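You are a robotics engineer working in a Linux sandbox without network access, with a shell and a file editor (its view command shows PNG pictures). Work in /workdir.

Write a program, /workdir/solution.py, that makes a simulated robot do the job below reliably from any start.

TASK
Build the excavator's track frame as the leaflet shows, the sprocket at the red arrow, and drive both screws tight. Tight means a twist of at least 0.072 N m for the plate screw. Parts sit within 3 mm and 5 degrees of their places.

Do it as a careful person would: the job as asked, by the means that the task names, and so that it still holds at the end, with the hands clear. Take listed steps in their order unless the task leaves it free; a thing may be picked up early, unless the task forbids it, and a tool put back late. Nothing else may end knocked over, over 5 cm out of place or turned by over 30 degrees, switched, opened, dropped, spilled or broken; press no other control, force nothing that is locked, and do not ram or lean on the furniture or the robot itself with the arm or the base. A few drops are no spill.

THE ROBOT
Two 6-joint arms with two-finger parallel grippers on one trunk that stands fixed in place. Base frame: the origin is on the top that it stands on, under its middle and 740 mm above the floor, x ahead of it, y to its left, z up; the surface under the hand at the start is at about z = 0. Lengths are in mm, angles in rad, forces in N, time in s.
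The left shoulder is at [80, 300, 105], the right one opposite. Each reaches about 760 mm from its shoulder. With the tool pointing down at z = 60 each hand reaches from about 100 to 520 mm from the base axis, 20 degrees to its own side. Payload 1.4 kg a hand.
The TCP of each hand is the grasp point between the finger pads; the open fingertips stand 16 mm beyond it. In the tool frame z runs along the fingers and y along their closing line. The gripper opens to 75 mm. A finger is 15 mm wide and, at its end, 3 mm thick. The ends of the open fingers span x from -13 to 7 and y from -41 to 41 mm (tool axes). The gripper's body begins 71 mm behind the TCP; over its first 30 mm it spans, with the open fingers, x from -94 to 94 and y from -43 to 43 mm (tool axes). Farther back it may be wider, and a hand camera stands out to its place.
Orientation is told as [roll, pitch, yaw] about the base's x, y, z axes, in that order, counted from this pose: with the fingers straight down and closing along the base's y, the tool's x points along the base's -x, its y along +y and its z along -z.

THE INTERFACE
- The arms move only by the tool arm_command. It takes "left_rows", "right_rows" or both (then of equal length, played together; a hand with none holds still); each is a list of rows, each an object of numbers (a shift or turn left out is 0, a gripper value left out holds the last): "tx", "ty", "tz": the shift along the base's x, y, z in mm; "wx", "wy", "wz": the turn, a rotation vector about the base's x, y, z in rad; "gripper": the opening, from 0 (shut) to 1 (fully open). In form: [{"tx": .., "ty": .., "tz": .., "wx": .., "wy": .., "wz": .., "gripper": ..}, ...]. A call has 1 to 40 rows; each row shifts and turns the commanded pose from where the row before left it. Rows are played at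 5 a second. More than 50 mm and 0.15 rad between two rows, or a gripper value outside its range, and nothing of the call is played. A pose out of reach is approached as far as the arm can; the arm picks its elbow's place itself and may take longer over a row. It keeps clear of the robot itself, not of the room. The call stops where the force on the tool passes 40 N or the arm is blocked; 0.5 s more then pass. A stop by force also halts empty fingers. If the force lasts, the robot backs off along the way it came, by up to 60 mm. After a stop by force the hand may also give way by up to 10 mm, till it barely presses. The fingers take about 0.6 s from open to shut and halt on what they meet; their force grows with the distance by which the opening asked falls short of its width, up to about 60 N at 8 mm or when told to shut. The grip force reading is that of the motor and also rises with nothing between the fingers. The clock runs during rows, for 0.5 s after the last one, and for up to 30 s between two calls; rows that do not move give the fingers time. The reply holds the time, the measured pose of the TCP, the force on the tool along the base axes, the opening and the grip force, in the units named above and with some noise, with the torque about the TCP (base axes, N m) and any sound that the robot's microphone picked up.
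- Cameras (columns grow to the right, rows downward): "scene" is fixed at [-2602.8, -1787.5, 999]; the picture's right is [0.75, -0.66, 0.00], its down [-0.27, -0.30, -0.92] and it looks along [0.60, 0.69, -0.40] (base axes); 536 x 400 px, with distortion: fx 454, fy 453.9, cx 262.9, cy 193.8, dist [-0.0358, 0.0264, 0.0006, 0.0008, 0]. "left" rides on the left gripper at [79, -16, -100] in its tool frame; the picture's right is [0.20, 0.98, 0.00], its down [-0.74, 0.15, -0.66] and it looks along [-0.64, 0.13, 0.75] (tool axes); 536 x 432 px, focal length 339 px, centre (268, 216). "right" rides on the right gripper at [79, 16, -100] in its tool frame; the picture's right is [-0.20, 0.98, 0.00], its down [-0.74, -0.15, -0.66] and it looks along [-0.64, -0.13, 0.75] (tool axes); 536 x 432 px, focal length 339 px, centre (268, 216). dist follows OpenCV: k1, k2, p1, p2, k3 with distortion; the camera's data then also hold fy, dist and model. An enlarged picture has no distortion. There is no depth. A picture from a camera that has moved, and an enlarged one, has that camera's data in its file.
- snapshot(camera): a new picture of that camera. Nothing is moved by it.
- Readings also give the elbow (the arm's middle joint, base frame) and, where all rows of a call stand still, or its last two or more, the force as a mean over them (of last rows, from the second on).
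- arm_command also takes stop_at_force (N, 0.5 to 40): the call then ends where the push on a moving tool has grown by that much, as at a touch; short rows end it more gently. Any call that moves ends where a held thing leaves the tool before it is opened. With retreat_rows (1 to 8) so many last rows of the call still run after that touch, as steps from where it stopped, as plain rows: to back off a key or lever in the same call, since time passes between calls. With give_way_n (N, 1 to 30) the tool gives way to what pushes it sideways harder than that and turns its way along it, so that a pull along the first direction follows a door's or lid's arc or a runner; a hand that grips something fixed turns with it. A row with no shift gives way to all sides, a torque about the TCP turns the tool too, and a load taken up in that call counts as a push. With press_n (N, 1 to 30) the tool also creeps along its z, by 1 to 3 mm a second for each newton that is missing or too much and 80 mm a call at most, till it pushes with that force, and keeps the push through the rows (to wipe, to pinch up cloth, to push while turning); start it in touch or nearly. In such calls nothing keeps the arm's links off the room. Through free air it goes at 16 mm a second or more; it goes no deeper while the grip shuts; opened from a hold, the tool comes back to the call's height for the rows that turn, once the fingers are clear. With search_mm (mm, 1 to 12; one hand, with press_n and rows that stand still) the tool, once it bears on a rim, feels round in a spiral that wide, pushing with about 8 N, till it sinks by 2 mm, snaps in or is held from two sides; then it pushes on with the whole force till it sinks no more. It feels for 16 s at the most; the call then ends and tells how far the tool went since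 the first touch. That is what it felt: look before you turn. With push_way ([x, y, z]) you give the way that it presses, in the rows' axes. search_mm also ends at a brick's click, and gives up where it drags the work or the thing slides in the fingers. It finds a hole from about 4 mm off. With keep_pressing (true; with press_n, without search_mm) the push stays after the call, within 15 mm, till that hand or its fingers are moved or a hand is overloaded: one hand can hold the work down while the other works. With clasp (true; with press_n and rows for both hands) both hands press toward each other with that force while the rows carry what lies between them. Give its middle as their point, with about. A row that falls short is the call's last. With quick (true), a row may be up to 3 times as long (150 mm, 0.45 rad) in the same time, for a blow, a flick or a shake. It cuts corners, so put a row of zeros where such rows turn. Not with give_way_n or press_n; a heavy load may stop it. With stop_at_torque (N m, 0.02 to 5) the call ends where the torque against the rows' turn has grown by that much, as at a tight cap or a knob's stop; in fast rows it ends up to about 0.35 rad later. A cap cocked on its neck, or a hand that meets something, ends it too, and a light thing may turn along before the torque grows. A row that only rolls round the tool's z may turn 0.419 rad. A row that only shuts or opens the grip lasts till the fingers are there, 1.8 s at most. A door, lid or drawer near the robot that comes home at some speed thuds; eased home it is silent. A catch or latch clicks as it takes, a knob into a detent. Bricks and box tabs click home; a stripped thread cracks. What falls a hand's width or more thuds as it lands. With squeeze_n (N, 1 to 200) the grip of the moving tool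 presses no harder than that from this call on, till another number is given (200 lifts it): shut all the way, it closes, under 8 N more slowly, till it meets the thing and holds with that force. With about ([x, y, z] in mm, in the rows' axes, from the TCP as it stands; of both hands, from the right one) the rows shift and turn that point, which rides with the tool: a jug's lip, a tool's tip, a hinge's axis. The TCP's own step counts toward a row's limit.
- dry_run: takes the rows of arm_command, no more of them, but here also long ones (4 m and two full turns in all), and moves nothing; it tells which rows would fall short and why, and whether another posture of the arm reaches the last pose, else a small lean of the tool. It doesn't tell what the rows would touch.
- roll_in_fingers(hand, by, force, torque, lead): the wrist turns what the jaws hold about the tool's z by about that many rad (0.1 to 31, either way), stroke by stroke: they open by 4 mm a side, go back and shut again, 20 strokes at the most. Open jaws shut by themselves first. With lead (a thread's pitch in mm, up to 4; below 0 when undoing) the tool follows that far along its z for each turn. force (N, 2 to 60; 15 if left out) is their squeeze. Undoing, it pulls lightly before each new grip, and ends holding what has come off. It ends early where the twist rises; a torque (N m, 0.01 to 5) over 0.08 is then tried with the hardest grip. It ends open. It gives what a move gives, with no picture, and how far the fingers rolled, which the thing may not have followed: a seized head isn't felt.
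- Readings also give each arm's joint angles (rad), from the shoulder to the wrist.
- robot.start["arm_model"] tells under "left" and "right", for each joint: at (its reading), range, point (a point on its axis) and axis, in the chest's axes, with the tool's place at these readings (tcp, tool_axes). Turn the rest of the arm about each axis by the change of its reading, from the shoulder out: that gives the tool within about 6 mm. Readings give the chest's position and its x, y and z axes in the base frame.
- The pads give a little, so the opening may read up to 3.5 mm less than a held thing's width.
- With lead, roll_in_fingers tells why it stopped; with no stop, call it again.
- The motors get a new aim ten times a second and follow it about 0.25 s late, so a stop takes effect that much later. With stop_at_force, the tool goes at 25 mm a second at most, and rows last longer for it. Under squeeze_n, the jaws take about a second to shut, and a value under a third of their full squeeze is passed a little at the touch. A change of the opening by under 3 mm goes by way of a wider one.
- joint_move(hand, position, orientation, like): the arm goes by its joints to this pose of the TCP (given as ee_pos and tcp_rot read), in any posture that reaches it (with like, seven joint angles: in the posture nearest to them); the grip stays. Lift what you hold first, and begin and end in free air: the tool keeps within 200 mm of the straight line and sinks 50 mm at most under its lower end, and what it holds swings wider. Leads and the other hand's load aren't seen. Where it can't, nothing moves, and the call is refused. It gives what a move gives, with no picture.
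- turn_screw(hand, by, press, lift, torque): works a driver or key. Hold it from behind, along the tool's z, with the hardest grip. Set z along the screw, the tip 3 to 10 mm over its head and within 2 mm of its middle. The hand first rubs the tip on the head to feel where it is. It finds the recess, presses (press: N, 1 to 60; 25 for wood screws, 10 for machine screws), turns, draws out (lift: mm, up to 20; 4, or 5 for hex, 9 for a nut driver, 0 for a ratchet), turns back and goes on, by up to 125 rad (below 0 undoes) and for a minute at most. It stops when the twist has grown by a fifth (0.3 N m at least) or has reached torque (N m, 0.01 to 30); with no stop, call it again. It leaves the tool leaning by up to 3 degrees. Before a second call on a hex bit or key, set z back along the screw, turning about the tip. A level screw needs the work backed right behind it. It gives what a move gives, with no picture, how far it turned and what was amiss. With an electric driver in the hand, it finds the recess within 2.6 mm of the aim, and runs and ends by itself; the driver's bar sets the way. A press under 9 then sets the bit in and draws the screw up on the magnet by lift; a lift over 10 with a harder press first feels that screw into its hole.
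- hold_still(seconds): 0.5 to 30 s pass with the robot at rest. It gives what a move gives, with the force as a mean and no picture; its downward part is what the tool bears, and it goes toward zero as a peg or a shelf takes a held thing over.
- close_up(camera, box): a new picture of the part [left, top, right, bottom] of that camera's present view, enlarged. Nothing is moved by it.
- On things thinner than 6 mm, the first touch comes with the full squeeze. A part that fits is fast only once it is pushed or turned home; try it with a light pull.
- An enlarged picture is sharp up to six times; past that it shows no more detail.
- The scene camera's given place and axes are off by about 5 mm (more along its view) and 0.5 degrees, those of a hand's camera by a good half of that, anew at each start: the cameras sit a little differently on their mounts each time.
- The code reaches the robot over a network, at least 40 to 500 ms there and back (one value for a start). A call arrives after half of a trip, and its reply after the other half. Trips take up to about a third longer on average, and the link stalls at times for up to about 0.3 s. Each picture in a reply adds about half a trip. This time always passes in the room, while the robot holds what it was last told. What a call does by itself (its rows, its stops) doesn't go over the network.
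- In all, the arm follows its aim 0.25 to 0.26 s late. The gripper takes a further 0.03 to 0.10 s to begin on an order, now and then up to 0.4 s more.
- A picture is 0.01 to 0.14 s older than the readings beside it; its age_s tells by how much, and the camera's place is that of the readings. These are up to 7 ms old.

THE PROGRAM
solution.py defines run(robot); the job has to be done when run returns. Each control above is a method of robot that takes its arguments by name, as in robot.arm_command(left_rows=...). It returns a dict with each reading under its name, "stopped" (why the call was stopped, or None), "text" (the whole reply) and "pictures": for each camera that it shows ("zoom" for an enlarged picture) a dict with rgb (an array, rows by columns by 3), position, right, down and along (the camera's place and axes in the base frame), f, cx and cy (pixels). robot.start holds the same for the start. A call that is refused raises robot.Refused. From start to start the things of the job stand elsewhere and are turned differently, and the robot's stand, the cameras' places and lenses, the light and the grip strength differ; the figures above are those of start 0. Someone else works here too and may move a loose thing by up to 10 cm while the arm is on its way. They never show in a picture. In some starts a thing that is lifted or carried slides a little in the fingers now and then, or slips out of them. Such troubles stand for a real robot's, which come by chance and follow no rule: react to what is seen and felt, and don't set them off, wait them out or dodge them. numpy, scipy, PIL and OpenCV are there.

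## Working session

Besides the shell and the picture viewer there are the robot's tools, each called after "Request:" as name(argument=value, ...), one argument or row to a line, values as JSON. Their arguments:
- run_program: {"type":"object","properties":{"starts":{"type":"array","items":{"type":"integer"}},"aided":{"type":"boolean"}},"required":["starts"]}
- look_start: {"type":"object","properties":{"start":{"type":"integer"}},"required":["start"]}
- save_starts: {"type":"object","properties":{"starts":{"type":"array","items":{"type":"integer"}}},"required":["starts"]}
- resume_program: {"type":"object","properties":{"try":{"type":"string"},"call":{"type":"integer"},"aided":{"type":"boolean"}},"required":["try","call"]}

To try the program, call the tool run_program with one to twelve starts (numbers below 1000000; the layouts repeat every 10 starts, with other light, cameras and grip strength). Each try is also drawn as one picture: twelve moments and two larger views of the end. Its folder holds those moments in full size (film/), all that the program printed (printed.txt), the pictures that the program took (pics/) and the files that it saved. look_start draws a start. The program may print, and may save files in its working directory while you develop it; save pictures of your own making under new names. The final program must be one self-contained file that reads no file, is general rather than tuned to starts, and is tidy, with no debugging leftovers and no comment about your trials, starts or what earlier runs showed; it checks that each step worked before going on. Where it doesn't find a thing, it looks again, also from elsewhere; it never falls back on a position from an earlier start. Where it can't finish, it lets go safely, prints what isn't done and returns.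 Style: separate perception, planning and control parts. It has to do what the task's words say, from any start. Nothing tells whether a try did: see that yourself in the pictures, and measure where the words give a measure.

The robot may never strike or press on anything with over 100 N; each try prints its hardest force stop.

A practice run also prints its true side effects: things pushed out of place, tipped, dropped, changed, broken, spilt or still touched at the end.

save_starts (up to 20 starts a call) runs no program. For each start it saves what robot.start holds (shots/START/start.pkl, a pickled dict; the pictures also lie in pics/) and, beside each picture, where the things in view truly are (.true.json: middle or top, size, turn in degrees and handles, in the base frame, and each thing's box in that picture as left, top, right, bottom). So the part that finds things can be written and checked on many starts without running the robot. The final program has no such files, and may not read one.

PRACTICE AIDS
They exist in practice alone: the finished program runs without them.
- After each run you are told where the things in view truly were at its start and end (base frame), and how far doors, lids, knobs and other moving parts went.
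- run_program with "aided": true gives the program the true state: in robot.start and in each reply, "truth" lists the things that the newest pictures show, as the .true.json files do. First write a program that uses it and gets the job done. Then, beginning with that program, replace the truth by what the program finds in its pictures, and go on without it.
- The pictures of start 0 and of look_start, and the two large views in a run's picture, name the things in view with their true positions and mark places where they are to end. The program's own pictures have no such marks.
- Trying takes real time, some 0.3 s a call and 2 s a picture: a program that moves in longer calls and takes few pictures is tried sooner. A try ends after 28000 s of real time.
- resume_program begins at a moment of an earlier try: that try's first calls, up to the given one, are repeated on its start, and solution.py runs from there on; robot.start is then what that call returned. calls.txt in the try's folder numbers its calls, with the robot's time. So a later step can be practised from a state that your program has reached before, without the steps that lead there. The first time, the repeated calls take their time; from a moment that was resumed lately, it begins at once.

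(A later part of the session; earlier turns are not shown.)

```bash
cd /workdir; cat src/d_fit.py src/e_scene.py
```

```text
from b_shapes import *
from c_arm import *
# ======================================================================================================
# Perception: fitting the known shapes to pictures
# ======================================================================================================

PICTURE_SIZE = np.array([536, 432])


class View:
    """A picture from a hand's camera, with what is needed to tell where that camera really was."""

    def __init__(self, picture, arm, q, opening):
        self.rgb = picture["rgb"]
        self.f = picture["f"]
        self.centre = np.array([picture["cx"], picture["cy"]]) - 0.5
        self.arm, self.opening = arm, opening
        self.posture = arm.posture(q)
        self.reading = read_camera(picture) @ inverse(arm.given_mount)
        lab = cv2.cvtColor(self.rgb.astype(np.float32) / 255, cv2.COLOR_RGB2Lab) * np.float32([1, 1.3, 1.3])
        self.lab = cv2.GaussianBlur(lab, (0, 0), 0.7)
        self.gripper = gripper_solids(round(opening))
        self.update()

    def update(self):
        """Places the camera by the arm's present calibration."""
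        self.tool = self.arm.real(self.posture, self.reading)
        self.camera = self.tool @ self.arm.camera_on_tool
        self.eye = self.camera[:3, 3]

    def pixels(self, points):
        local = (np.asarray(points, float) - self.eye) @ self.camera[:3, :3]
        return local[..., :2] / np.maximum(local[..., 2:], 1.0) * self.f + self.centre

    def rays(self, pixels):
        flat = (np.asarray(pixels, float) - self.centre) / self.f
        return unit(np.concatenate([flat, np.ones_like(flat[..., :1])], -1) @ self.camera[:3, :3].T)

    def on_level(self, pixels, z):
        rays = self.rays(pixels)
        return self.eye + rays * (z - self.eye[2]) / np.minimum(rays[..., 2:], -1e-3)

    def in_picture(self, pixels, border=3):
        return np.all((pixels > border) & (pixels < np.array(self.rgb.shape[1::-1]) - 1 - border), -1)

    def in_sight(self, points, others=(), margin=0.7):
        """Which points lie in the picture, hidden neither by the gripper nor by the other (shape, pose) things."""
        seen = self.in_picture(self.pixels(points))
        for solids, place in [(self.gripper, self.tool)] + [(shape.solids, place) for shape, place in others]:
            back = inverse(place)
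            seen &= unhidden(apply(back, points), apply(back, self.eye), solids, margin)
        return seen

    def outline(self, shape, place, others=()):
        """The shape's edge points as seen here: their places in the room and the picture, and their normals."""
        edges = shape.edges(apply(inverse(place), self.eye))
        points, tangents = apply(place, edges[:, :3]), edges[:, 3:] @ place[:3, :3].T
        if shape is not FINGERTIPS:
            seen = self.in_sight(points, others)
            points, tangents = points[seen], tangents[seen]
        pixels = self.pixels(points)
        return points, pixels, unit(self.pixels(points + 0.1 * tangents) - pixels)[:, ::-1] * (1, -1)

    def edge_peaks(self, pixels, normals, reach):
        """Along each normal: the offsets of the colour steps, and their strengths."""
        offsets = np.arange(-reach - 2, reach + 3)
        tangents = normals[:, ::-1] * (1, -1)
        grid = (pixels[:, None, None] + normals[:, None, None] * offsets[:, None, None]
                + tangents[:, None, None] * np.array([-1.3, 0, 1.3])[:, None])
        colours = cv2.remap(self.lab, grid.reshape(len(pixels), -1, 2).astype(np.float32), None, cv2.INTER_LINEAR,
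                            borderMode=cv2.BORDER_REPLICATE).reshape(len(pixels), len(offsets), 3, 3).mean(2)
        slope = np.linalg.norm(colours[:, 2:] - colours[:, :-2], axis=2) / 2
        before, at, after = slope[:, :-2], slope[:, 1:-1], slope[:, 2:]
        peak = (at >= before) & (at > after) & (at > 0.6)
        between = (before - after) / np.minimum(2 * (before - 2 * at + after), -1e-9)
        return offsets[2:-2] + np.where(peak, between, 0), np.where(peak, at, 0)

    @cached_property
    def edge_field(self):
        """Edge strength and direction at each pixel, as the two parts of a doubled angle."""
        lab = cv2.GaussianBlur(self.lab, (0, 0), 0.8)
        gx, gy = cv2.Sobel(lab, -1, 1, 0) / 8, cv2.Sobel(lab, -1, 0, 1) / 8
        xx, yy, xy = (gx * gx).sum(2), (gy * gy).sum(2), (gx * gy).sum(2)
        gain = 1 / (xx + yy + 1.5 ** 2)
        return [cv2.GaussianBlur(part * gain, (0, 0), 1.0) for part in (xx - yy, 2 * xy)]

    def match(self, pixels, normals, reach):
        """How well these edge points meet the picture's edges at each shift of up to reach pixels."""
        size = 2 * reach + 1
        pixels = pixels.round().astype(int)
        corner = pixels.min(0)
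        span = pixels.max(0) - corner + 1
        total = np.zeros((size, size), np.float32)
        weights = (normals[:, 0] ** 2 - normals[:, 1] ** 2, 2 * normals[:, 0] * normals[:, 1])
        for part, weight in zip(self.edge_field, weights):
            kernel = np.zeros(span[::-1], np.float32)
            np.add.at(kernel, tuple((pixels - corner).T[::-1]), weight)
            window = cv2.warpAffine(part, np.float32([[1, 0, reach - corner[0]], [0, 1, reach - corner[1]]]),
                                    tuple(int(n) for n in span + size - 1), flags=cv2.INTER_NEAREST)
            total += cv2.matchTemplate(window, kernel, cv2.TM_CCORR)
        return total / len(pixels)


@dataclass
class Fit:
    pose: np.ndarray
    share: float = 0.0
    count: int = 0
    information: np.ndarray = None

    @property
    def good(self):
        return self.share > 0.55 and self.count > 20


def search(view, shape, guess, reach, turns=(0.0,), scales=(1.0,), others=(), level=False):
    """The pose within reach (mm) of the guess at which the shape's edges best meet the picture's.

    The guess is swung about the camera, or with level it slides over the table; it is tried at each turn about
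    the line of sight (the upright, with level) and at each scale.
    """
    points = view.outline(shape, guess, others)[0]
    if len(points) < 10:
        return guess, 0.0
    middle = points.mean(0)
    sight = middle - view.eye
    reach = int(np.ceil(reach * view.f / norm(sight)))
    best = (guess, -1.0)
    for angle, scale in itertools.product(turns, scales):
        centre = view.eye + sight / scale
        tried = shifted(turned_about(middle, turn((UP if level else unit(sight)) * angle)) @ guess, centre - middle)
        points, pixels, normals = view.outline(shape, tried, others)
        if len(points) < 10:
            continue
        scores = view.match(pixels, normals, reach)
        row, column = np.unravel_index(scores.argmax(), scores.shape)
        if scores[row, column] > best[1]:
            pixel = view.pixels(centre) + (column - reach, row - reach)
            move = (pose(view.on_level(pixel, centre[2]) - centre) if level
                    else turned_about(view.eye, turn_between(unit(sight), view.rays(pixel))))
            best = (move @ tried, float(scores[row, column]))
    return best


def refine(views, shape, guess, spread, others=(), widths=(4, 2.5, 1.5, 1, 0.8), expected=None):
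    """Draws the shape's edges onto those in the pictures.

    spread tells how far (shifts and turns along the room's axes) the pose may lie from the expected one.
    """
    expected = guess if expected is None else expected
    prior = np.diag(1 / np.square(spread)) if np.ndim(spread) == 1 else np.linalg.inv(spread)
    place = guess
    for width in widths:
        rows, misses, strengths = [], [], []
        for view in views:
            points, pixels, normals = view.outline(shape, place, others)
            if not len(points):
                continue
            offsets, strength = view.edge_peaks(pixels, normals, int(2.5 * width) + 1)
            liking = np.sqrt(np.minimum(strength, 10)) * np.exp(-offsets ** 2 / (2 * (1.5 * width) ** 2))
            chosen = np.arange(len(points)), liking.argmax(1)
            local = (points - view.eye) @ view.camera[:3, :3]
            pull = np.column_stack([normals, -(normals * local[:, :2]).sum(1) / local[:, 2]])
            pull = (pull * view.f / local[:, 2:]) @ view.camera[:3, :3].T
            rows.append(np.hstack([pull, np.cross(points - place[:3, 3], pull)]))
            misses.append(offsets[chosen])
            strengths.append(strength[chosen])
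        if not rows:
            return Fit(guess, information=prior)
        jacobian, miss, strength = np.vstack(rows), np.concatenate(misses), np.concatenate(strengths)
        away, step = difference(place, expected), np.zeros(6)
        for _ in range(5):
            weight = np.minimum(strength, 3) / 3 / (1 + ((miss - jacobian @ step) / (0.7 * width + 0.3)) ** 2) ** 2
            information = jacobian.T @ (jacobian * weight[:, None])
            step = np.linalg.solve(information + prior, jacobian.T @ (weight * miss) - prior @ away)
        place = nudged(place, step)
    met = (np.abs(miss - jacobian @ step) < 1.2) & (strength > 0)
    return Fit(place, float(met.mean()), int(met.sum()), information)


def fit_sheet_freely(view, shape, guess, others=()):
    """The pose of the frame or the plate in a picture of an arm whose calibration can't be trusted yet."""
    spread = [20] * 3 + [0.1] * 3
    guess = search(view, shape, guess, 10 + 0.16 * norm(guess[:3, 3] - view.eye), np.radians(np.arange(-9, 10, 1.5)),
                   (0.9, 0.95, 1, 1.05, 1.1), others)[0]
    guess = refine([view], shape, guess, spread, others, (5, 3, 2, 1.2)).pose
    guess = search(view, shape, guess, 6, np.radians([-1, 0, 1]), (0.98, 1, 1.02), others)[0]
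    return refine([view], shape, guess, spread, others, (3, 2, 1.2, 0.8, 0.8))


def fit_lying(views, shape, guess, reach, turns, others=()):
    """The pose of a thing that rests level near the guess, searched in the first picture and refined in all."""
    guess = search(views[0], shape, guess, reach, turns, others=others, level=True)[0]
    return refine(views, shape, guess, [5, 5, 1.0, 0.006, 0.006, 0.1], others)


def fit_held(view, shape, guess, others=()):
    """The pose of a part between the fingers, where it may have slid or swung about their closing line."""
    across = view.tool[:3, 1]
    spread = np.zeros((6, 6))
    spread[:3, :3] = 2.0 ** 2 * np.eye(3) - (2.0 ** 2 - 0.5 ** 2) * np.outer(across, across)
    spread[3:, 3:] = 0.02 ** 2 * np.eye(3) + 0.04 ** 2 * np.outer(across, across) + np.outer(guess[:3, 2], guess[:3, 2])
    best = None
    for swing in (0, -0.15, 0.15, -0.3, 0.3):
        swung = turned_about(apply(guess, UP * shape.height * 0.7), turn(across * swing)) @ guess
        found = search(view, shape, swung, 5, others=others)[0]
        fit = refine([view], shape, found, spread, others, (5, 3.5, 2.5, 1.5, 1, 0.8), pose(found[:3, 3], swung[:3, :3]))
        if best is None or fit.share > best.share + 0.03:
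            best = fit
        if best.share > 0.8:
            break
    return best


def fit_on_pin(view, shape, seat, heights, others=()):
    """The pose of a part on a pin or in a hole, where it may be stuck at about one of these heights over its seat."""
    fits = []
    for height in heights:
        guess = shifted(seat, height * UP)
        found = search(view, shape, guess, 2.5, shape.turns, others=others, level=True)[0]
        fits.append(refine([view], shape, found, [0.4, 0.4, 3, 0.02, 0.02, 1], others, expected=pose(guess[:3, 3], found[:3, :3])))
        if fits[-1].share > 0.8:
            break
    return max(fits, key=lambda fit: fit.share)


def camera_mount(view):
    """The camera's pose on the tool, as a picture of the open fingertips shows it."""
    guess = search(view, FINGERTIPS, view.tool, 10, np.radians([-1, 0, 1]), np.arange(0.92, 1.09, 0.02))[0]
    fit = refine([view], FINGERTIPS, guess, [10] * 3 + [0.006] * 3, widths=(2, 1.2, 0.8, 0.8))
    return shifted(view.arm.mount, FINGERTIP - apply(inverse(view.tool) @ fit.pose, FINGERTIP))


class Sighting:
    """A thing's pose relative to the camera of one picture, and how sure that is."""

    def __init__(self, view, thing, fit):
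        self.view, self.thing = view, thing
        self.relative = inverse(view.camera) @ fit.pose
        centre, size = fit.pose[:3, 3], thing.shape.radius
        lever = np.eye(6)
        lever[:3, 3:] = np.cross(centre - apply(view.tool, (0, 0, -130)), np.eye(3)).T
        play = lever @ np.diag(np.square([0.25] * 3 + [0.002] * 3)) @ lever.T
        depth = np.r_[(centre - view.eye) * 0.15 / size, 0, 0, 0]
        lean = np.diag(np.square([0, 0, 0] + [0.4 / size] * 3))
        noise = np.linalg.inv(fit.information + 1e-4 * np.eye(6)) + play + np.outer(depth, depth) + lean
        self.whiten = np.linalg.inv(np.linalg.cholesky(noise))


def learn(arm, sightings, unmeasured):
    """Calibrates the arm by its sightings, and with it measures where the unmeasured things lie on their levels.

    Returns for each sighting how many standard deviations of it stay unexplained.
    """
    count, level_moves = len(arm.errors), np.eye(6)[:, [0, 1, 5]]
    prior = np.diag(np.r_[1 / arm.ERROR_SPREAD ** 2, [1e-6] * 3 * len(unmeasured)])
    for attempt in range(7):
        normal, gradient, unexplained = prior.copy(), prior[:, :count] @ (arm.USUAL_ERRORS - arm.errors), []
        for sighting in sightings:
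            view = sighting.view
            view.update()
            seen = view.camera @ sighting.relative
            miss = sighting.whiten @ difference(sighting.thing.pose, seen)
            jacobian = sighting.whiten @ np.hstack([arm.sensitivity(view.posture, view.tool, seen[:3, 3])]
                                                   + [-level_moves * (thing is sighting.thing) for thing in unmeasured])
            unexplained.append(norm(miss) / 6 ** 0.5)
            weight = 1 / (1 + (unexplained[-1] / 2.5) ** 2) if attempt > 1 else 1.0
            normal += weight * jacobian.T @ jacobian
            gradient += weight * jacobian.T @ miss
        step = np.linalg.solve(normal, gradient)
        arm.errors = arm.errors + step[:count]
        for thing, move in zip(unmeasured, step[count:].reshape(-1, 3)):
            thing.pose = nudged(thing.pose, level_moves @ move)
    arm.certainty = np.linalg.inv(np.linalg.inv(normal)[:count, :count])
    return np.array(unexplained)
from d_fit import *
# ======================================================================================================
# Perception: what stands on the table
# ======================================================================================================

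WORK_MIDDLE = np.array([150.0, -150.0, 0.0])
MAP_CELL = 4.0
MAP = np.dstack([*np.meshgrid(np.arange(-300, 900, MAP_CELL), np.arange(-900, 900, MAP_CELL)), np.zeros((450, 300))])


def disc(diameter):
    size = int(diameter) // 2 * 2 + 1
    return cv2.getStructuringElement(cv2.MORPH_ELLIPSE, (size, size))


def morph(mask, operation, diameter):
    return cv2.morphologyEx(mask.astype(np.uint8), operation, disc(diameter)) > 0


def log_colours(rgb):
    """Per pixel the logarithms of green, of red over green and of blue over green."""
    logs = np.log(cv2.GaussianBlur(rgb.astype(np.float32), (0, 0), 1.0) + 6)
    return np.dstack([logs[..., 1], logs[..., 0] - logs[..., 1], logs[..., 2] - logs[..., 1]])


def sample(view, image, points):
    """The image's values where the view shows these points; zero outside of it."""
    pixels = view.pixels(points).astype(np.float32)
    values = cv2.remap(image.astype(np.float32), pixels.reshape(-1, pixels.shape[-2], 2), None, cv2.INTER_NEAREST)
    return values.reshape(pixels.shape[:-1] + image.shape[2:])


def covered(view, hulls, margin=0):
    """The pixels that these convex sets of points cover, and those up to margin pixels around them."""
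    mask = np.zeros(view.rgb.shape[:2], np.uint8)
    for points in hulls:
        ahead = points[(points - view.eye) @ view.camera[:3, 2] > 20]
        if len(ahead) > 2:
            cv2.fillConvexPoly(mask, cv2.convexHull(view.pixels(ahead).round().astype(np.int32)), 1)
    return morph(mask, cv2.MORPH_DILATE, 2 * margin + 1)


def behind_gripper(view):
    return covered(view, [apply(view.tool, solid.corners) for solid in view.gripper], view.f / 60)


class TableColour:
    """The green of the table's top as one camera shows it."""

    def __init__(self, views):
        colours = np.vstack([log_colours(view.rgb)[~behind_gripper(view) & (view.rgb.max(2) < 250)][::7] for view in views])
        colours = colours[(colours[:, 1] + colours[:, 2] / 2 < 0) & (colours[:, 0] > np.median(colours[:, 0]) - 0.4)]
        counts, reds, blues = np.histogram2d(colours[:, 1], colours[:, 2], np.arange(-0.8, 0.6, 0.02))
        row, column = np.unravel_index(cv2.GaussianBlur(counts, (0, 0), 1).argmax(), counts.shape)
        self.green = np.median(colours[np.linalg.norm(colours[:, 1:] - (reds[row], blues[column]), axis=1) < 0.05], 0)

    def relative(self, view):
        return log_colours(view.rgb) - self.green

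    def table(self, view):
        light, red, blue = self.relative(view).transpose(2, 0, 1)
        washed_out = (view.rgb[..., 1] > 250) & (view.rgb[..., 2] > 200) & (self.green[0] > np.log(215))
        return (np.hypot(red, blue) < 0.09) & (light > -0.7) | washed_out

    def pale(self, view):
        """Paper, and the floor beyond the table's edge."""
        light, red, blue = self.relative(view).transpose(2, 0, 1)
        return (light > -0.25) & (red - blue < 0.4)


def find_sheets(view, colour):
    """Frame and side plate, found by their red arrows: (shape, fit) for each that the view shows."""
    relative, table, open_view = colour.relative(view), colour.table(view), ~behind_gripper(view)
    red = relative[..., 1] > np.where(relative[..., 2] > -0.25, 0.45, 0.7)
    _, _, stats, centres = cv2.connectedComponentsWithStats(red.astype(np.uint8))
    inner, outer = sheet_rim(6) * (0.92, 0.7, 1), sheet_rim(6) * (1.1, 1.4, 1)
    found = []
    for area, centre in zip(stats[1:, cv2.CC_STAT_AREA], centres[1:]):
        area *= (norm(view.on_level(centre, 0) - view.eye) / view.f) ** 2
        if not 100 < area < 700:
            continue
        around = view.on_level(centre, 0) + circle_edge(0, 0, 0, 16, 12)[:, :3]
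        yellow = np.median(sample(view, relative[..., 1] - relative[..., 2], around)) > 0.22
        shape, level, face = (PLATE, REST_LEVEL, PLATE_THICKNESS) if yellow else (FRAME, 0.0, SHEET)
        arrow = view.on_level(centre, level + face) - face * UP
        places = [flat_pose(*arrow[:2], yaw, level) @ pose((*-ARROW.mean(0), 0)) for yaw in np.radians(np.arange(0, 360, 3))]
        votes = np.where(table, 1.0, -1.0) * open_view
        inside, outside = (sample(view, votes, np.array([apply(place, ring) for place in places])).mean(1)
                           for ring in (inner, outer))
        best = np.argmax(outside - inside)
        if outside[best] > 0.15 and inside[best] < -0.4:
            fit = fit_sheet_freely(view, shape, places[best])
            if fit.share > 0.6 and fit.count > 80:
                found.append((shape, fit))
    return found


def bulky(mask, scale):
    """What of a mask (scale: mm a pixel) belongs to things far larger than the loose parts."""
    inner = cv2.distanceTransform(mask.astype(np.uint8), cv2.DIST_L2, 3) * scale > 36
    return mask & (cv2.distanceTransform((~inner).astype(np.uint8), cv2.DIST_L2, 3) * scale < 56)


@dataclass
class Overview:
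    """A picture from high above the table, with its camera's table colour and the robot's parts that stand in it."""
    view: View
    colour: TableColour
    robot: list

    def open_to_view(self):
        return ~behind_gripper(self.view) & ~covered(self.view, self.robot, 3)

    def odd_pixels(self, sheets):
        """What differs from the bare table around it, and belongs neither to these hulls nor to anything bulky."""
        view, scale = self.view, self.view.eye[2] / self.view.f
        known = covered(view, sheets, 3 / scale) | ~self.open_to_view()
        table = self.colour.table(view)
        weight = (morph(table, cv2.MORPH_ERODE, 4 / scale) & ~known).astype(np.float32)
        weighted = np.dstack([view.lab * weight[..., None], weight])
        ground = cv2.GaussianBlur(weighted, (0, 0), 5 / scale) + 0.02 * cv2.blur(weighted, (int(80 / scale),) * 2)
        odd = np.linalg.norm(view.lab - ground[..., :3] / (ground[..., 3:] + 1e-6), axis=2) > 9
        large = morph(bulky(~morph(table, cv2.MORPH_OPEN, 5 / scale) & ~known, scale), cv2.MORPH_DILATE, 6 / scale)
        return morph(odd, cv2.MORPH_CLOSE, 4 / scale) & ~known & ~large


def thickest_spot(view, odd):
    """The middle of the thickest patch of odd pixels and that patch, or None where only specks are left."""
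    scale = view.eye[2] / view.f
    depth = cv2.distanceTransform(odd.astype(np.uint8), cv2.DIST_L2, 3) * scale
    row, column = np.unravel_index(depth.argmax(), depth.shape)
    if depth[row, column] < 1.7:
        return None
    rows, columns = np.indices(odd.shape)
    labels = cv2.connectedComponents(odd.astype(np.uint8))[1]
    patch = (labels == labels[row, column]) & (np.hypot(rows - row, columns - column) * scale < 45)
    return np.array([columns[patch].mean(), rows[patch].mean()]), patch


def fit_part(view, shape, pixel, reach, lying=False, level=0.0):
    """The best pose of a part that stands or lies within reach (mm) of what the view shows at that pixel."""
    rest = shifted(shape.lying if lying else pose(), level * UP)
    middle = apply(rest, UP * shape.height / 2)
    guess = shifted(rest, view.on_level(pixel, middle[2]) - middle)
    return fit_lying([view], shape, guess, reach, np.radians(np.arange(0, 360, 12)) if lying else shape.turns)


def identify(view, colour, pixel, reach):
    """The part that an enlarged picture shows near that pixel, on the table or in the screw block; or None."""
    def located(shape, lying):
        fit = fit_part(view, shape, pixel, reach, lying)
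        if fit.share < 0.62 or fit.count < 25:
            return None
        hull, scale = Thing(shape, fit.pose).hull, norm(fit.pose[:3, 3] - view.eye) / view.f
        around = covered(view, [hull], 5 / scale) & ~covered(view, [hull], 1.5 / scale)
        if colour.table(view)[around].mean() > 0.4:
            return shape, fit
        if shape is SCREW and not lying and colour.pale(view)[around].mean() < 0.3:
            return shape, fit_part(view, shape, view.pixels(hull.mean(0)), 4, level=BLOCK_LEVEL)
        return None

    for lying in (False, True):
        found = list(filter(None, (located(shape, lying) for shape in PARTS if shape.rests_on or not lying)))
        if found:
            shape, fit = max(found, key=lambda item: item[1].count * item[1].share ** 2)
            return Thing(shape, fit.pose)
    return None


class TableMap:
    """Where the table has been seen bare, and what stands on it elsewhere."""

    def __init__(self, overviews):
        bare, seen, pale = np.zeros((3, *MAP.shape[:2]))
        for overview in overviews:
            overview.view.update()
            view, colour, clear = overview.view, overview.colour, overview.open_to_view()
            bare += sample(view, clear & morph(colour.table(view), cv2.MORPH_OPEN, view.f / 100), MAP)
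            seen += sample(view, clear, MAP)
            pale += sample(view, clear & colour.pale(view), MAP)
        self.bare, self.seen, self.pale = bare > 0, seen > 0, pale / np.maximum(seen, 1)

    @staticmethod
    def at(cells, points):
        index = ((np.asarray(points)[..., :2] - MAP[0, 0, :2]) / MAP_CELL).round().astype(int)
        index = np.clip(index, 0, np.array(cells.shape[::-1]) - 1)
        return cells[index[..., 1], index[..., 0]]

    def clutter(self, known):
        """Upright columns (x, y, radius, top) that fill what stands on the table apart from the known hulls.

        Small things are blocks; bulky ones are as tall as the screwdrivers or, where pale, slope like the leaflet.
        """
        free = np.zeros(self.bare.shape, np.uint8)
        for hull in known:
            cv2.fillConvexPoly(free, cv2.convexHull(((hull - MAP[0, 0])[:, :2] / MAP_CELL).round().astype(np.int32)), 1)
        free = self.bare | morph(free, cv2.MORPH_DILATE, 24 / MAP_CELL)
        taken = morph(self.seen & ~free, cv2.MORPH_OPEN, 3)
        pale = cv2.blur(self.pale * taken, (21, 21)) > 0.3 * cv2.blur(1.0 * taken, (21, 21))
        tall, sloping = bulky(taken, MAP_CELL) & ~pale, bulky(taken | ~self.seen, MAP_CELL) & taken & pale
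        points = MAP[::3, ::3][(taken | ~self.seen)[::3, ::3]]
        toward_robot = points[:, None] - unit(points - WORK_MIDDLE)[:, None] * np.arange(0, 200, MAP_CELL)[:, None]
        behind_edge = np.cumsum(self.at(free, toward_robot), axis=1) == 0
        on_slope = (self.at(sloping, toward_robot) & behind_edge).any(1) & ~behind_edge[:, -1]
        tops = np.select([self.at(tall, points), on_slope, self.at(taken & ~sloping, points)],
                         [230, 1.4 * MAP_CELL * behind_edge.sum(1), 19])
        return np.column_stack([points[:, :2], np.full(len(points), 8.0), tops])[tops > 0]
```

```bash
cd /workdir; cat src/f_plan.py
```

```text
from e_scene import *
# ======================================================================================================
# Planning: room for the arm, its ways, its grasps and the places to look from
# ======================================================================================================

TRAVEL_LEVEL = 75.0
ROOMY = 25.0
PLATE_OPENING, SCREW_OPENING = 72.0, 17.0
FOLDED = np.array([0.0, -0.3, 1.5, 1.48, np.pi / 2, 0.0])
TUCKED = np.array([0.0, -0.36, 2.19, 1.31, np.pi / 2, 0.0])
PARKED = FOLDED + (-0.8, 0, 0, 0, 0, 0)
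NEAR_OVERLOOKS = [np.array([azimuth, -0.3, 1.5, 1.48, 0.965, 1.9]) for azimuth in (-1.6, -1.05, -0.5, 0.05, 0.55, 1.0)]
FAR_OVERLOOKS = ([np.array([azimuth, -0.3, 1.5, 1.1, 0.965, 1.9]) for azimuth in (0.3, -0.3, -0.9)]
                 + [np.array([azimuth, -0.3, 1.5, 1.48, 2.18, -1.9]) for azimuth in (-0.9, -0.3, 0.3)])
MAST = [(0, 0, 50, 105)] + [(0.35 * (130 - top), 0, 26, top) for top in range(160, 640, 60)]
FINGER_BALLS = np.array([(-3.5, 1.7, 14, 2), (3, 1.7, 14, 2), (-12, 2.3, 6, 2.5), (-4, 2.3, 6, 2.5), (3, 2.3, 6, 2.5),
                         (-17, 4, -8, 4), (-7, 4, -8, 4), (2, 4, -8, 4), (-20, 8, -24, 9), (-3, 8, -24, 9),
                         (-26, 13, -44, 14), (-7, 13, -44, 14)])
BODY_BALLS = np.array([(x, y, -79, 23) for x in (-52, -16) for y in (-62, -21, 21, 62)]
                      + [(-66, 0, -92, 28), (-43, 0, -118, 44), (-43, 0, -165, 40), (25, 0, -115, 24),
                         (76, -14, -108, 26), (76, 14, -108, 26)], float)
LINK_BALLS = [(1, 0.6, 32), (2, 0, 40), (2, 0.25, 32), (2, 0.5, 32), (2, 0.75, 32), (3, 0, 40), (4, 0, 38)]


def arm_balls(arm, q, opening, load=()):
    """Balls (x, y, z, radius) that fill the fingers, the load (given in the tool's frame), the hand and the arm."""
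    reading, points, _ = arm.forward(q + arm.errors[arm.OFFSET])
    base = arm.base_error()
    fingers = [(FINGER_BALLS + (0, opening / 2, 0, 0)) * (1, side, 1, 1) for side in (-1, 1)]
    hand = np.vstack(fingers + [np.reshape(load, (-1, 4)), BODY_BALLS])
    links = [(*apply(base, points[i] + part * (points[i + 1] - points[i])), radius) for i, part, radius in LINK_BALLS]
    return np.vstack([np.column_stack([apply(base @ reading, hand[:, :3]), hand[:, 3]]), links])


def load_balls(shape, held):
    """Balls that fill what the hand holds, in the tool's frame."""
    if shape is PLATE:
        rim = sheet_rim(25) + 2 * UP
        return np.column_stack([apply(held, rim), np.full(len(rim), 3.0)])
    return [(*apply(held, UP * shape.height / 2), min(np.hypot(shape.radius, shape.height / 2), 20))]


def robot_hulls(postures):
    """Convex sets of points that cover the mast and, for each (arm, q), that arm up to its wrist."""
    cube = Convex.box(*[(-40, 40)] * 3).corners
    hulls = [Cylinder(58, 0, 110).hull] + [Cylinder(34, top - 65, top, x, y).hull for x, y, _, top in MAST[1:6]]
    for arm, q in postures:
        joints = arm.forward(q)[1]
        hulls += [Convex.box((-44, 44), (-110, 110), (0, 8)).corners + arm.base, Cylinder(48, 0, 140).hull + arm.base,
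                  np.vstack([cube + joints[1], cube + joints[2]])]
    return hulls


def clearance(balls, columns):
    """The least gap between the balls and upright columns (x, y, radius, top) or, behind the fingers, the table."""
    large = balls[balls[:, 3] > 20]
    least = min((large[:, 2] - large[:, 3]).min(initial=np.inf), 80)
    low, high = balls[:, :2].min(0) - 130, balls[:, :2].max(0) + 130
    columns = columns[(columns[:, 0] > low[0]) & (columns[:, 0] < high[0]) & (columns[:, 1] > low[1]) & (columns[:, 1] < high[1])]
    across = np.hypot(balls[:, :1] - columns[:, 0], balls[:, 1:2] - columns[:, 1]) - columns[:, 2]
    above = balls[:, 2:3] - columns[:, 3]
    gaps = np.where((across > 0) & (above > 0), np.hypot(across, above), np.maximum(across, above)) - balls[:, 3:]
    return float(gaps.min(initial=least))


def keeps_clear(arm, postures):
    """Whether the arm stays off the robot's own body at these joint readings; the robot is asked where it is close."""
    for q in postures:
        balls = arm_balls(arm, q, 0)
        if arm.radius(balls[0]) < 270 or clearance(balls[balls[:, 2] > 60], np.array(MAST)) < 45:
            return arm.permits(postures)
    return True


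def plan_ways(arm, start, goal, opening, columns, load=()):
    """Lists of joint readings that lead to the goal clear of the columns: the plain and roomy ones first."""
    def gap(a, b):
        least = np.inf
        for part in np.linspace(0, 1, int(np.abs(b - a).max() / 0.06) + 3)[1:-1]:
            balls = arm_balls(arm, a + part * (b - a), opening, load)
            least = min(least, clearance(balls, columns), (balls[:, 2] - balls[:, 3]).min() - 15)
        return least

    def drawn(q, posture, part):
        return q + part * (posture - q) * (0, 1, 1, 1, 1, 0)

    ways = [[], [drawn((start + goal) / 2, FOLDED, 0.4)]]
    ways += [[drawn(start, posture, part), drawn(goal, posture, part)]
             for posture, part in ((FOLDED, 0.25), (FOLDED, 0.5), (FOLDED, 1), (TUCKED, 0.5), (TUCKED, 1))]
    ways += [[drawn(q, posture, part) for q in (start, np.r_[azimuth, goal[1:5], roll], goal)]
             for posture, part in ((FOLDED, 0.4), (FOLDED, 1), (TUCKED, 1))
             for azimuth, roll in ((start[0], goal[5]), (goal[0], start[5]), (start[0], 0), (goal[0], 0))]
    ways += [[drawn(start, first, 1), drawn(q, first, 1), drawn(q, second, 1), drawn(goal, second, 1)]
             for first, second, q in ((FOLDED, TUCKED, np.r_[1.0, goal[1:]]), (TUCKED, FOLDED, np.r_[1.0, start[1:]]))]
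    at_ends = min([clearance(arm_balls(arm, q, opening, load), columns) for q in (start, goal)] + [ROOMY])
    cramped = []
    for way in ways:
        least = min(gap(a, b) for a, b in zip([start] + way, way + [goal]))
        if least > at_ends - 0.3 * abs(at_ends):
            yield way + [goal]
        elif least > min(at_ends, 4) - 4:
            cramped.append((least, way + [goal]))
    yield from (way for _, way in sorted(cramped, key=lambda item: -item[0]))


@dataclass
class Grasp:
    """A pose of the tool at a thing, the joint readings above and at it, the gap that it leaves, and how good it is."""
    tool: np.ndarray
    postures: list
    gap: float
    merit: float


def tips_at(point, rotation):
    return pose(np.asarray(point) - rotation @ FINGERTIP, rotation)


def raised_to(tool, level):
    """The tool's pose straight above, with the fingertips at that level."""
    return shifted(tool, (level - apply(tool, FINGERTIP)[2]) * UP)


def judge_grasp(arm, tool, opening, columns, lift=TRAVEL_LEVEL):
    """The grasp with its merit, or None where the arm can't come straight down to it from the lift level."""
    low = arm.solve(tool)
    high = None if low is None else arm.solve(raised_to(tool, lift), low)
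    if high is None:
        return None
    gap = min(clearance(arm_balls(arm, low + part * (high - low), opening), columns) for part in (0, 0.3, 1))
    slack = min(np.minimum(q - arm.low, arm.high - q).min() for q in (low, high))
    merit = (2 * min(gap, 6) + 0.5 * min(gap, 15) - 14 * (np.pi - lean_of(tool)) - 1.2 * abs(low[5])
             + 10 * min(slack, 0.15))
    return Grasp(tool, [high, low], gap, merit) if gap > -3 else None


def best_grasp(arm, grasps):
    ranked = sorted(filter(None, grasps), key=lambda grasp: -grasp.merit)
    return next((grasp for grasp in ranked if keeps_clear(arm, grasp.postures)), None)


def plan_grasp(arm, point, tilt, opening, columns, sides=np.radians(np.arange(-120, 121, 15))):
    """The best grasp at that tilt with the fingertips at that point, or None."""
    tools = [tips_at(point, hand_rotation(arm.azimuth(point) + side, tilt)) for side in sides]
    return best_grasp(arm, [judge_grasp(arm, tool, opening, columns) for tool in tools])


def pick_opening(shape):
    return shape.grip_width + 14


def release_opening(shape):
    return shape.grip_width + 8


def upright_tilt(held):
    """The tilt of the hand at which a part that it holds so stands upright."""
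    return float(np.arctan2(-held[0, 2], -held[2, 2]))


def grip_pose(thing, rotation):
    """Where the tool, turned so, takes hold of a standing or a fallen part."""
    shape = thing.shape
    if not thing.lies:
        return tips_at(apply(thing.pose, UP * shape.grip_level), rotation)
    centre = apply(thing.pose, UP * (13.4 if shape is SCREW else shape.height / 2))
    tool = pose(centre - rotation @ (-2.0 * rotation[2, 0], 0, 13), rotation)
    return shifted(tool, max(0.0, 0.8 - apply(tool, [(5, 0, 16), (-5.5, 0, 16), (-15, 0, 6)])[:, 2].min()) * UP)


def top_heading(part):
    """The direction in which the top of a fallen part points."""
    return float(np.arctan2(part[1, 2], part[0, 2]))


def plan_pick(arm, thing, tilt, columns):
    """The best grasp that picks a part up; at a fallen one a positive tilt swings the fingertips toward its foot."""
    opening = pick_opening(thing.shape)
    if not thing.lies:
        return plan_grasp(arm, apply(thing.pose, UP * thing.shape.grip_level), tilt, opening, columns)
    rotations = hand_rotation(top_heading(thing.pose), -tilt), hand_rotation(top_heading(thing.pose) + np.pi, tilt)
    return best_grasp(arm, [judge_grasp(arm, grip_pose(thing, rotation), opening, columns) for rotation in rotations])


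def plan_put(arm, load, foot, columns, lean=0.0):
    """The best grasp that sets the load with its foot at that point, upright to within lean, or None."""
    tilt = upright_tilt(load.pose)
    tilt -= np.clip(tilt, -lean, lean)
    if abs(tilt) > 0.85:
        return None
    return plan_grasp(arm, foot + load.shape.grip_level * UP, tilt, release_opening(load.shape), columns)


@dataclass
class Transfer:
    """How an arm takes a part from one place to another."""
    pick: Grasp
    put: Grasp

    @property
    def merit(self):
        return self.pick.merit + self.put.merit


def plan_transfer(arm, thing, foot, columns_there, columns_here, lean=0.0):
    """How the arm picks the part up and sets it with its foot at that point, upright to within lean; or None."""
    best = None
    for tilt in (0.7, 0.6, 0.8) if thing.lies else (0, 0.15, -0.15, 0.3, -0.3, 0.45, 0.6):
        if best and best.merit > 42 - 28 * abs(tilt):
            break
        pick = plan_pick(arm, thing, tilt, columns_there)
        put = pick and plan_put(arm, Thing(thing.shape, inverse(pick.tool) @ thing.pose), foot, columns_here, lean)
        if put and (best is None or pick.merit + put.merit > best.merit):
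            best = Transfer(pick, put)
    return best


def plan_turning(arm, thing, spot, columns):
    """How the arm lays a fallen part at that spot with its top toward the arm, as it is best taken up; or None."""
    for tilt in (0, 0.3, -0.3, 0.6, -0.6):
        if pick := plan_pick(arm, thing, tilt, columns):
            swing = turn(UP * (arm.azimuth(spot) + np.pi - top_heading(thing.pose)))
            tools = [shifted(turned_about(thing.middle, turn(UP * side) @ swing) @ pick.tool, (spot - thing.middle) * (1, 1, 0))
                     for side in (0, -0.6, 0.6, -1.2, 1.2)]
            if put := best_grasp(arm, [judge_grasp(arm, tool, release_opening(thing.shape), columns) for tool in tools]):
                return Transfer(pick, put)
    return None


def plan_plate_hold(arm, plate, seat, columns):
    """The tool's pose on the side plate in which the arm can both lift it and lay it on its seat, or None."""
    options = []
    for along, end, tilt in itertools.product((0, -46, 46), (0, np.pi), (0, 0.15, -0.15, 0.3, -0.3)):
        hold = tips_at((along, 0, max(-2, 1 - plate[2, 3]) + 5 * abs(tilt)), hand_rotation(end, tilt))
        pair = [judge_grasp(arm, place @ hold, PLATE_OPENING, columns, place[2, 3] + 30) for place in (plate, seat)]
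        if all(pair):
            options.append((sum(grasp.merit for grasp in pair) - 0.4 * abs(along), hold, pair))
    options.sort(key=lambda option: -option[0])
    return next((hold for _, hold, pair in options if all(keeps_clear(arm, grasp.postures) for grasp in pair)), None)


def plan_stroke(arm, point, columns):
    """The first and the last yaw of the longest clockwise turn of the upright hand about this point, up to 3.3 rad."""
    def free(yaw):
        grasp = judge_grasp(arm, tips_at(point, hand_rotation(yaw)), SCREW_OPENING, columns, point[2] + 18)
        return bool(grasp) and grasp.gap > -1 and keeps_clear(arm, grasp.postures)

    yaws = arm.azimuth(point) + 0.15 * np.arange(13, -14, -1)
    longest = max((list(run) for is_free, run in itertools.groupby(yaws, free) if is_free), key=len, default=[0.0])
    spare = max(0, len(longest) - 22) // 2
    return longest[spare], longest[-1 - spare]


def aimed_at(arm, point, rotation, distance, rise=0.3):
    """The tool's pose that has the point at that distance, in the part of the picture that the fingers leave free."""
    camera = pose(rotation=rotation) @ arm.mount
    return pose(point - camera[:3, 3] - distance * unit(camera[:3, 2] - rise * camera[:3, 1]), rotation)


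def plan_views(arm, points, columns, margin, distances=(170, 230, 320), lowest=TRAVEL_LEVEL):
    """Joint readings from which the camera looks at one of the points with room to spare, from many sides."""
    views = []
    turns = itertools.product(np.radians([0, -35, 35, -70, 70, -105, 105]), (0, 0.25, 0.5, -0.3), (0, -0.45, 0.45))
    for index, ((yaw, tilt, roll), distance) in enumerate(itertools.product(turns, distances)):
        point = points[index % len(points)]
        rotation = hand_rotation(arm.azimuth(point) + yaw, tilt) @ turn((roll, 0, 0))
        tool = aimed_at(arm, point, rotation, distance)
        q = arm.solve(tool, margin=0.06) if apply(tool, FINGERTIP)[2] > lowest else None
        if q is not None and clearance(arm_balls(arm, q, 0), columns) > margin:
            eye = apply(tool, arm.mount[:3, 3])
            line = np.linspace(point, eye, 12)[3:]
            if clearance(np.column_stack([line, np.full(len(line), 20)]), columns) > -10:
                views.append((q, point))
    return views


def most_telling(arm, views, work, count):
    """The few of these (q, point) views of one thing that best pin the tool down in the working postures."""
    size = len(arm.errors)

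    def lesson(q, point):
        tool = arm.real_at(q)
        distance = norm(apply(tool, arm.mount[:3, 3]) - point)
        rows = np.hstack([arm.sensitivity(arm.posture(q), tool, point), -np.eye(6)[:, [0, 1, 5]]])
        rows /= np.r_[[0.003 * distance] * 3, [0.005] * 3][:, None]
        return rows.T @ rows

    def concern(q):
        tool = arm.real_at(q)
        rows = arm.sensitivity(arm.posture(q), tool, tool[:3, 3])[2:5] * np.array([[1], [150], [150]])
        return np.pad(rows.T @ rows, (0, 3))

    lessons, concerns = [lesson(*view) for view in views], sum(concern(q) for q in work)
    certainty, chosen = np.pad(arm.certainty, (0, 3)) + 1e-6 * np.eye(size + 3), []
    left = set(range(len(views)))
    while left and len(chosen) < count:
        best = min(left, key=lambda i: np.trace(np.linalg.solve(certainty + lessons[i], concerns)))
        left.remove(best)
        if keeps_clear(arm, [views[best][0]]):
            certainty = certainty + lessons[best]
            chosen.append(views[best])
    return sorted(chosen, key=lambda view: view[0][5])


def working_postures(arm):
    """A spread of the postures in which the arm picks things up."""
    tools = [tips_at(arm.base + radius * heading(azimuth) + 10 * UP, hand_rotation(azimuth + yaw, tilt))
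             for azimuth in arm.sense * np.array([-0.6, 0.3, 1.2])
             for radius, tilt in ((170, 0), (300, 0), (420, 0), (500, 0.35)) for yaw in (-1, 0, 1)]
    return [q for q in map(arm.solve, tools) if q is not None]
```

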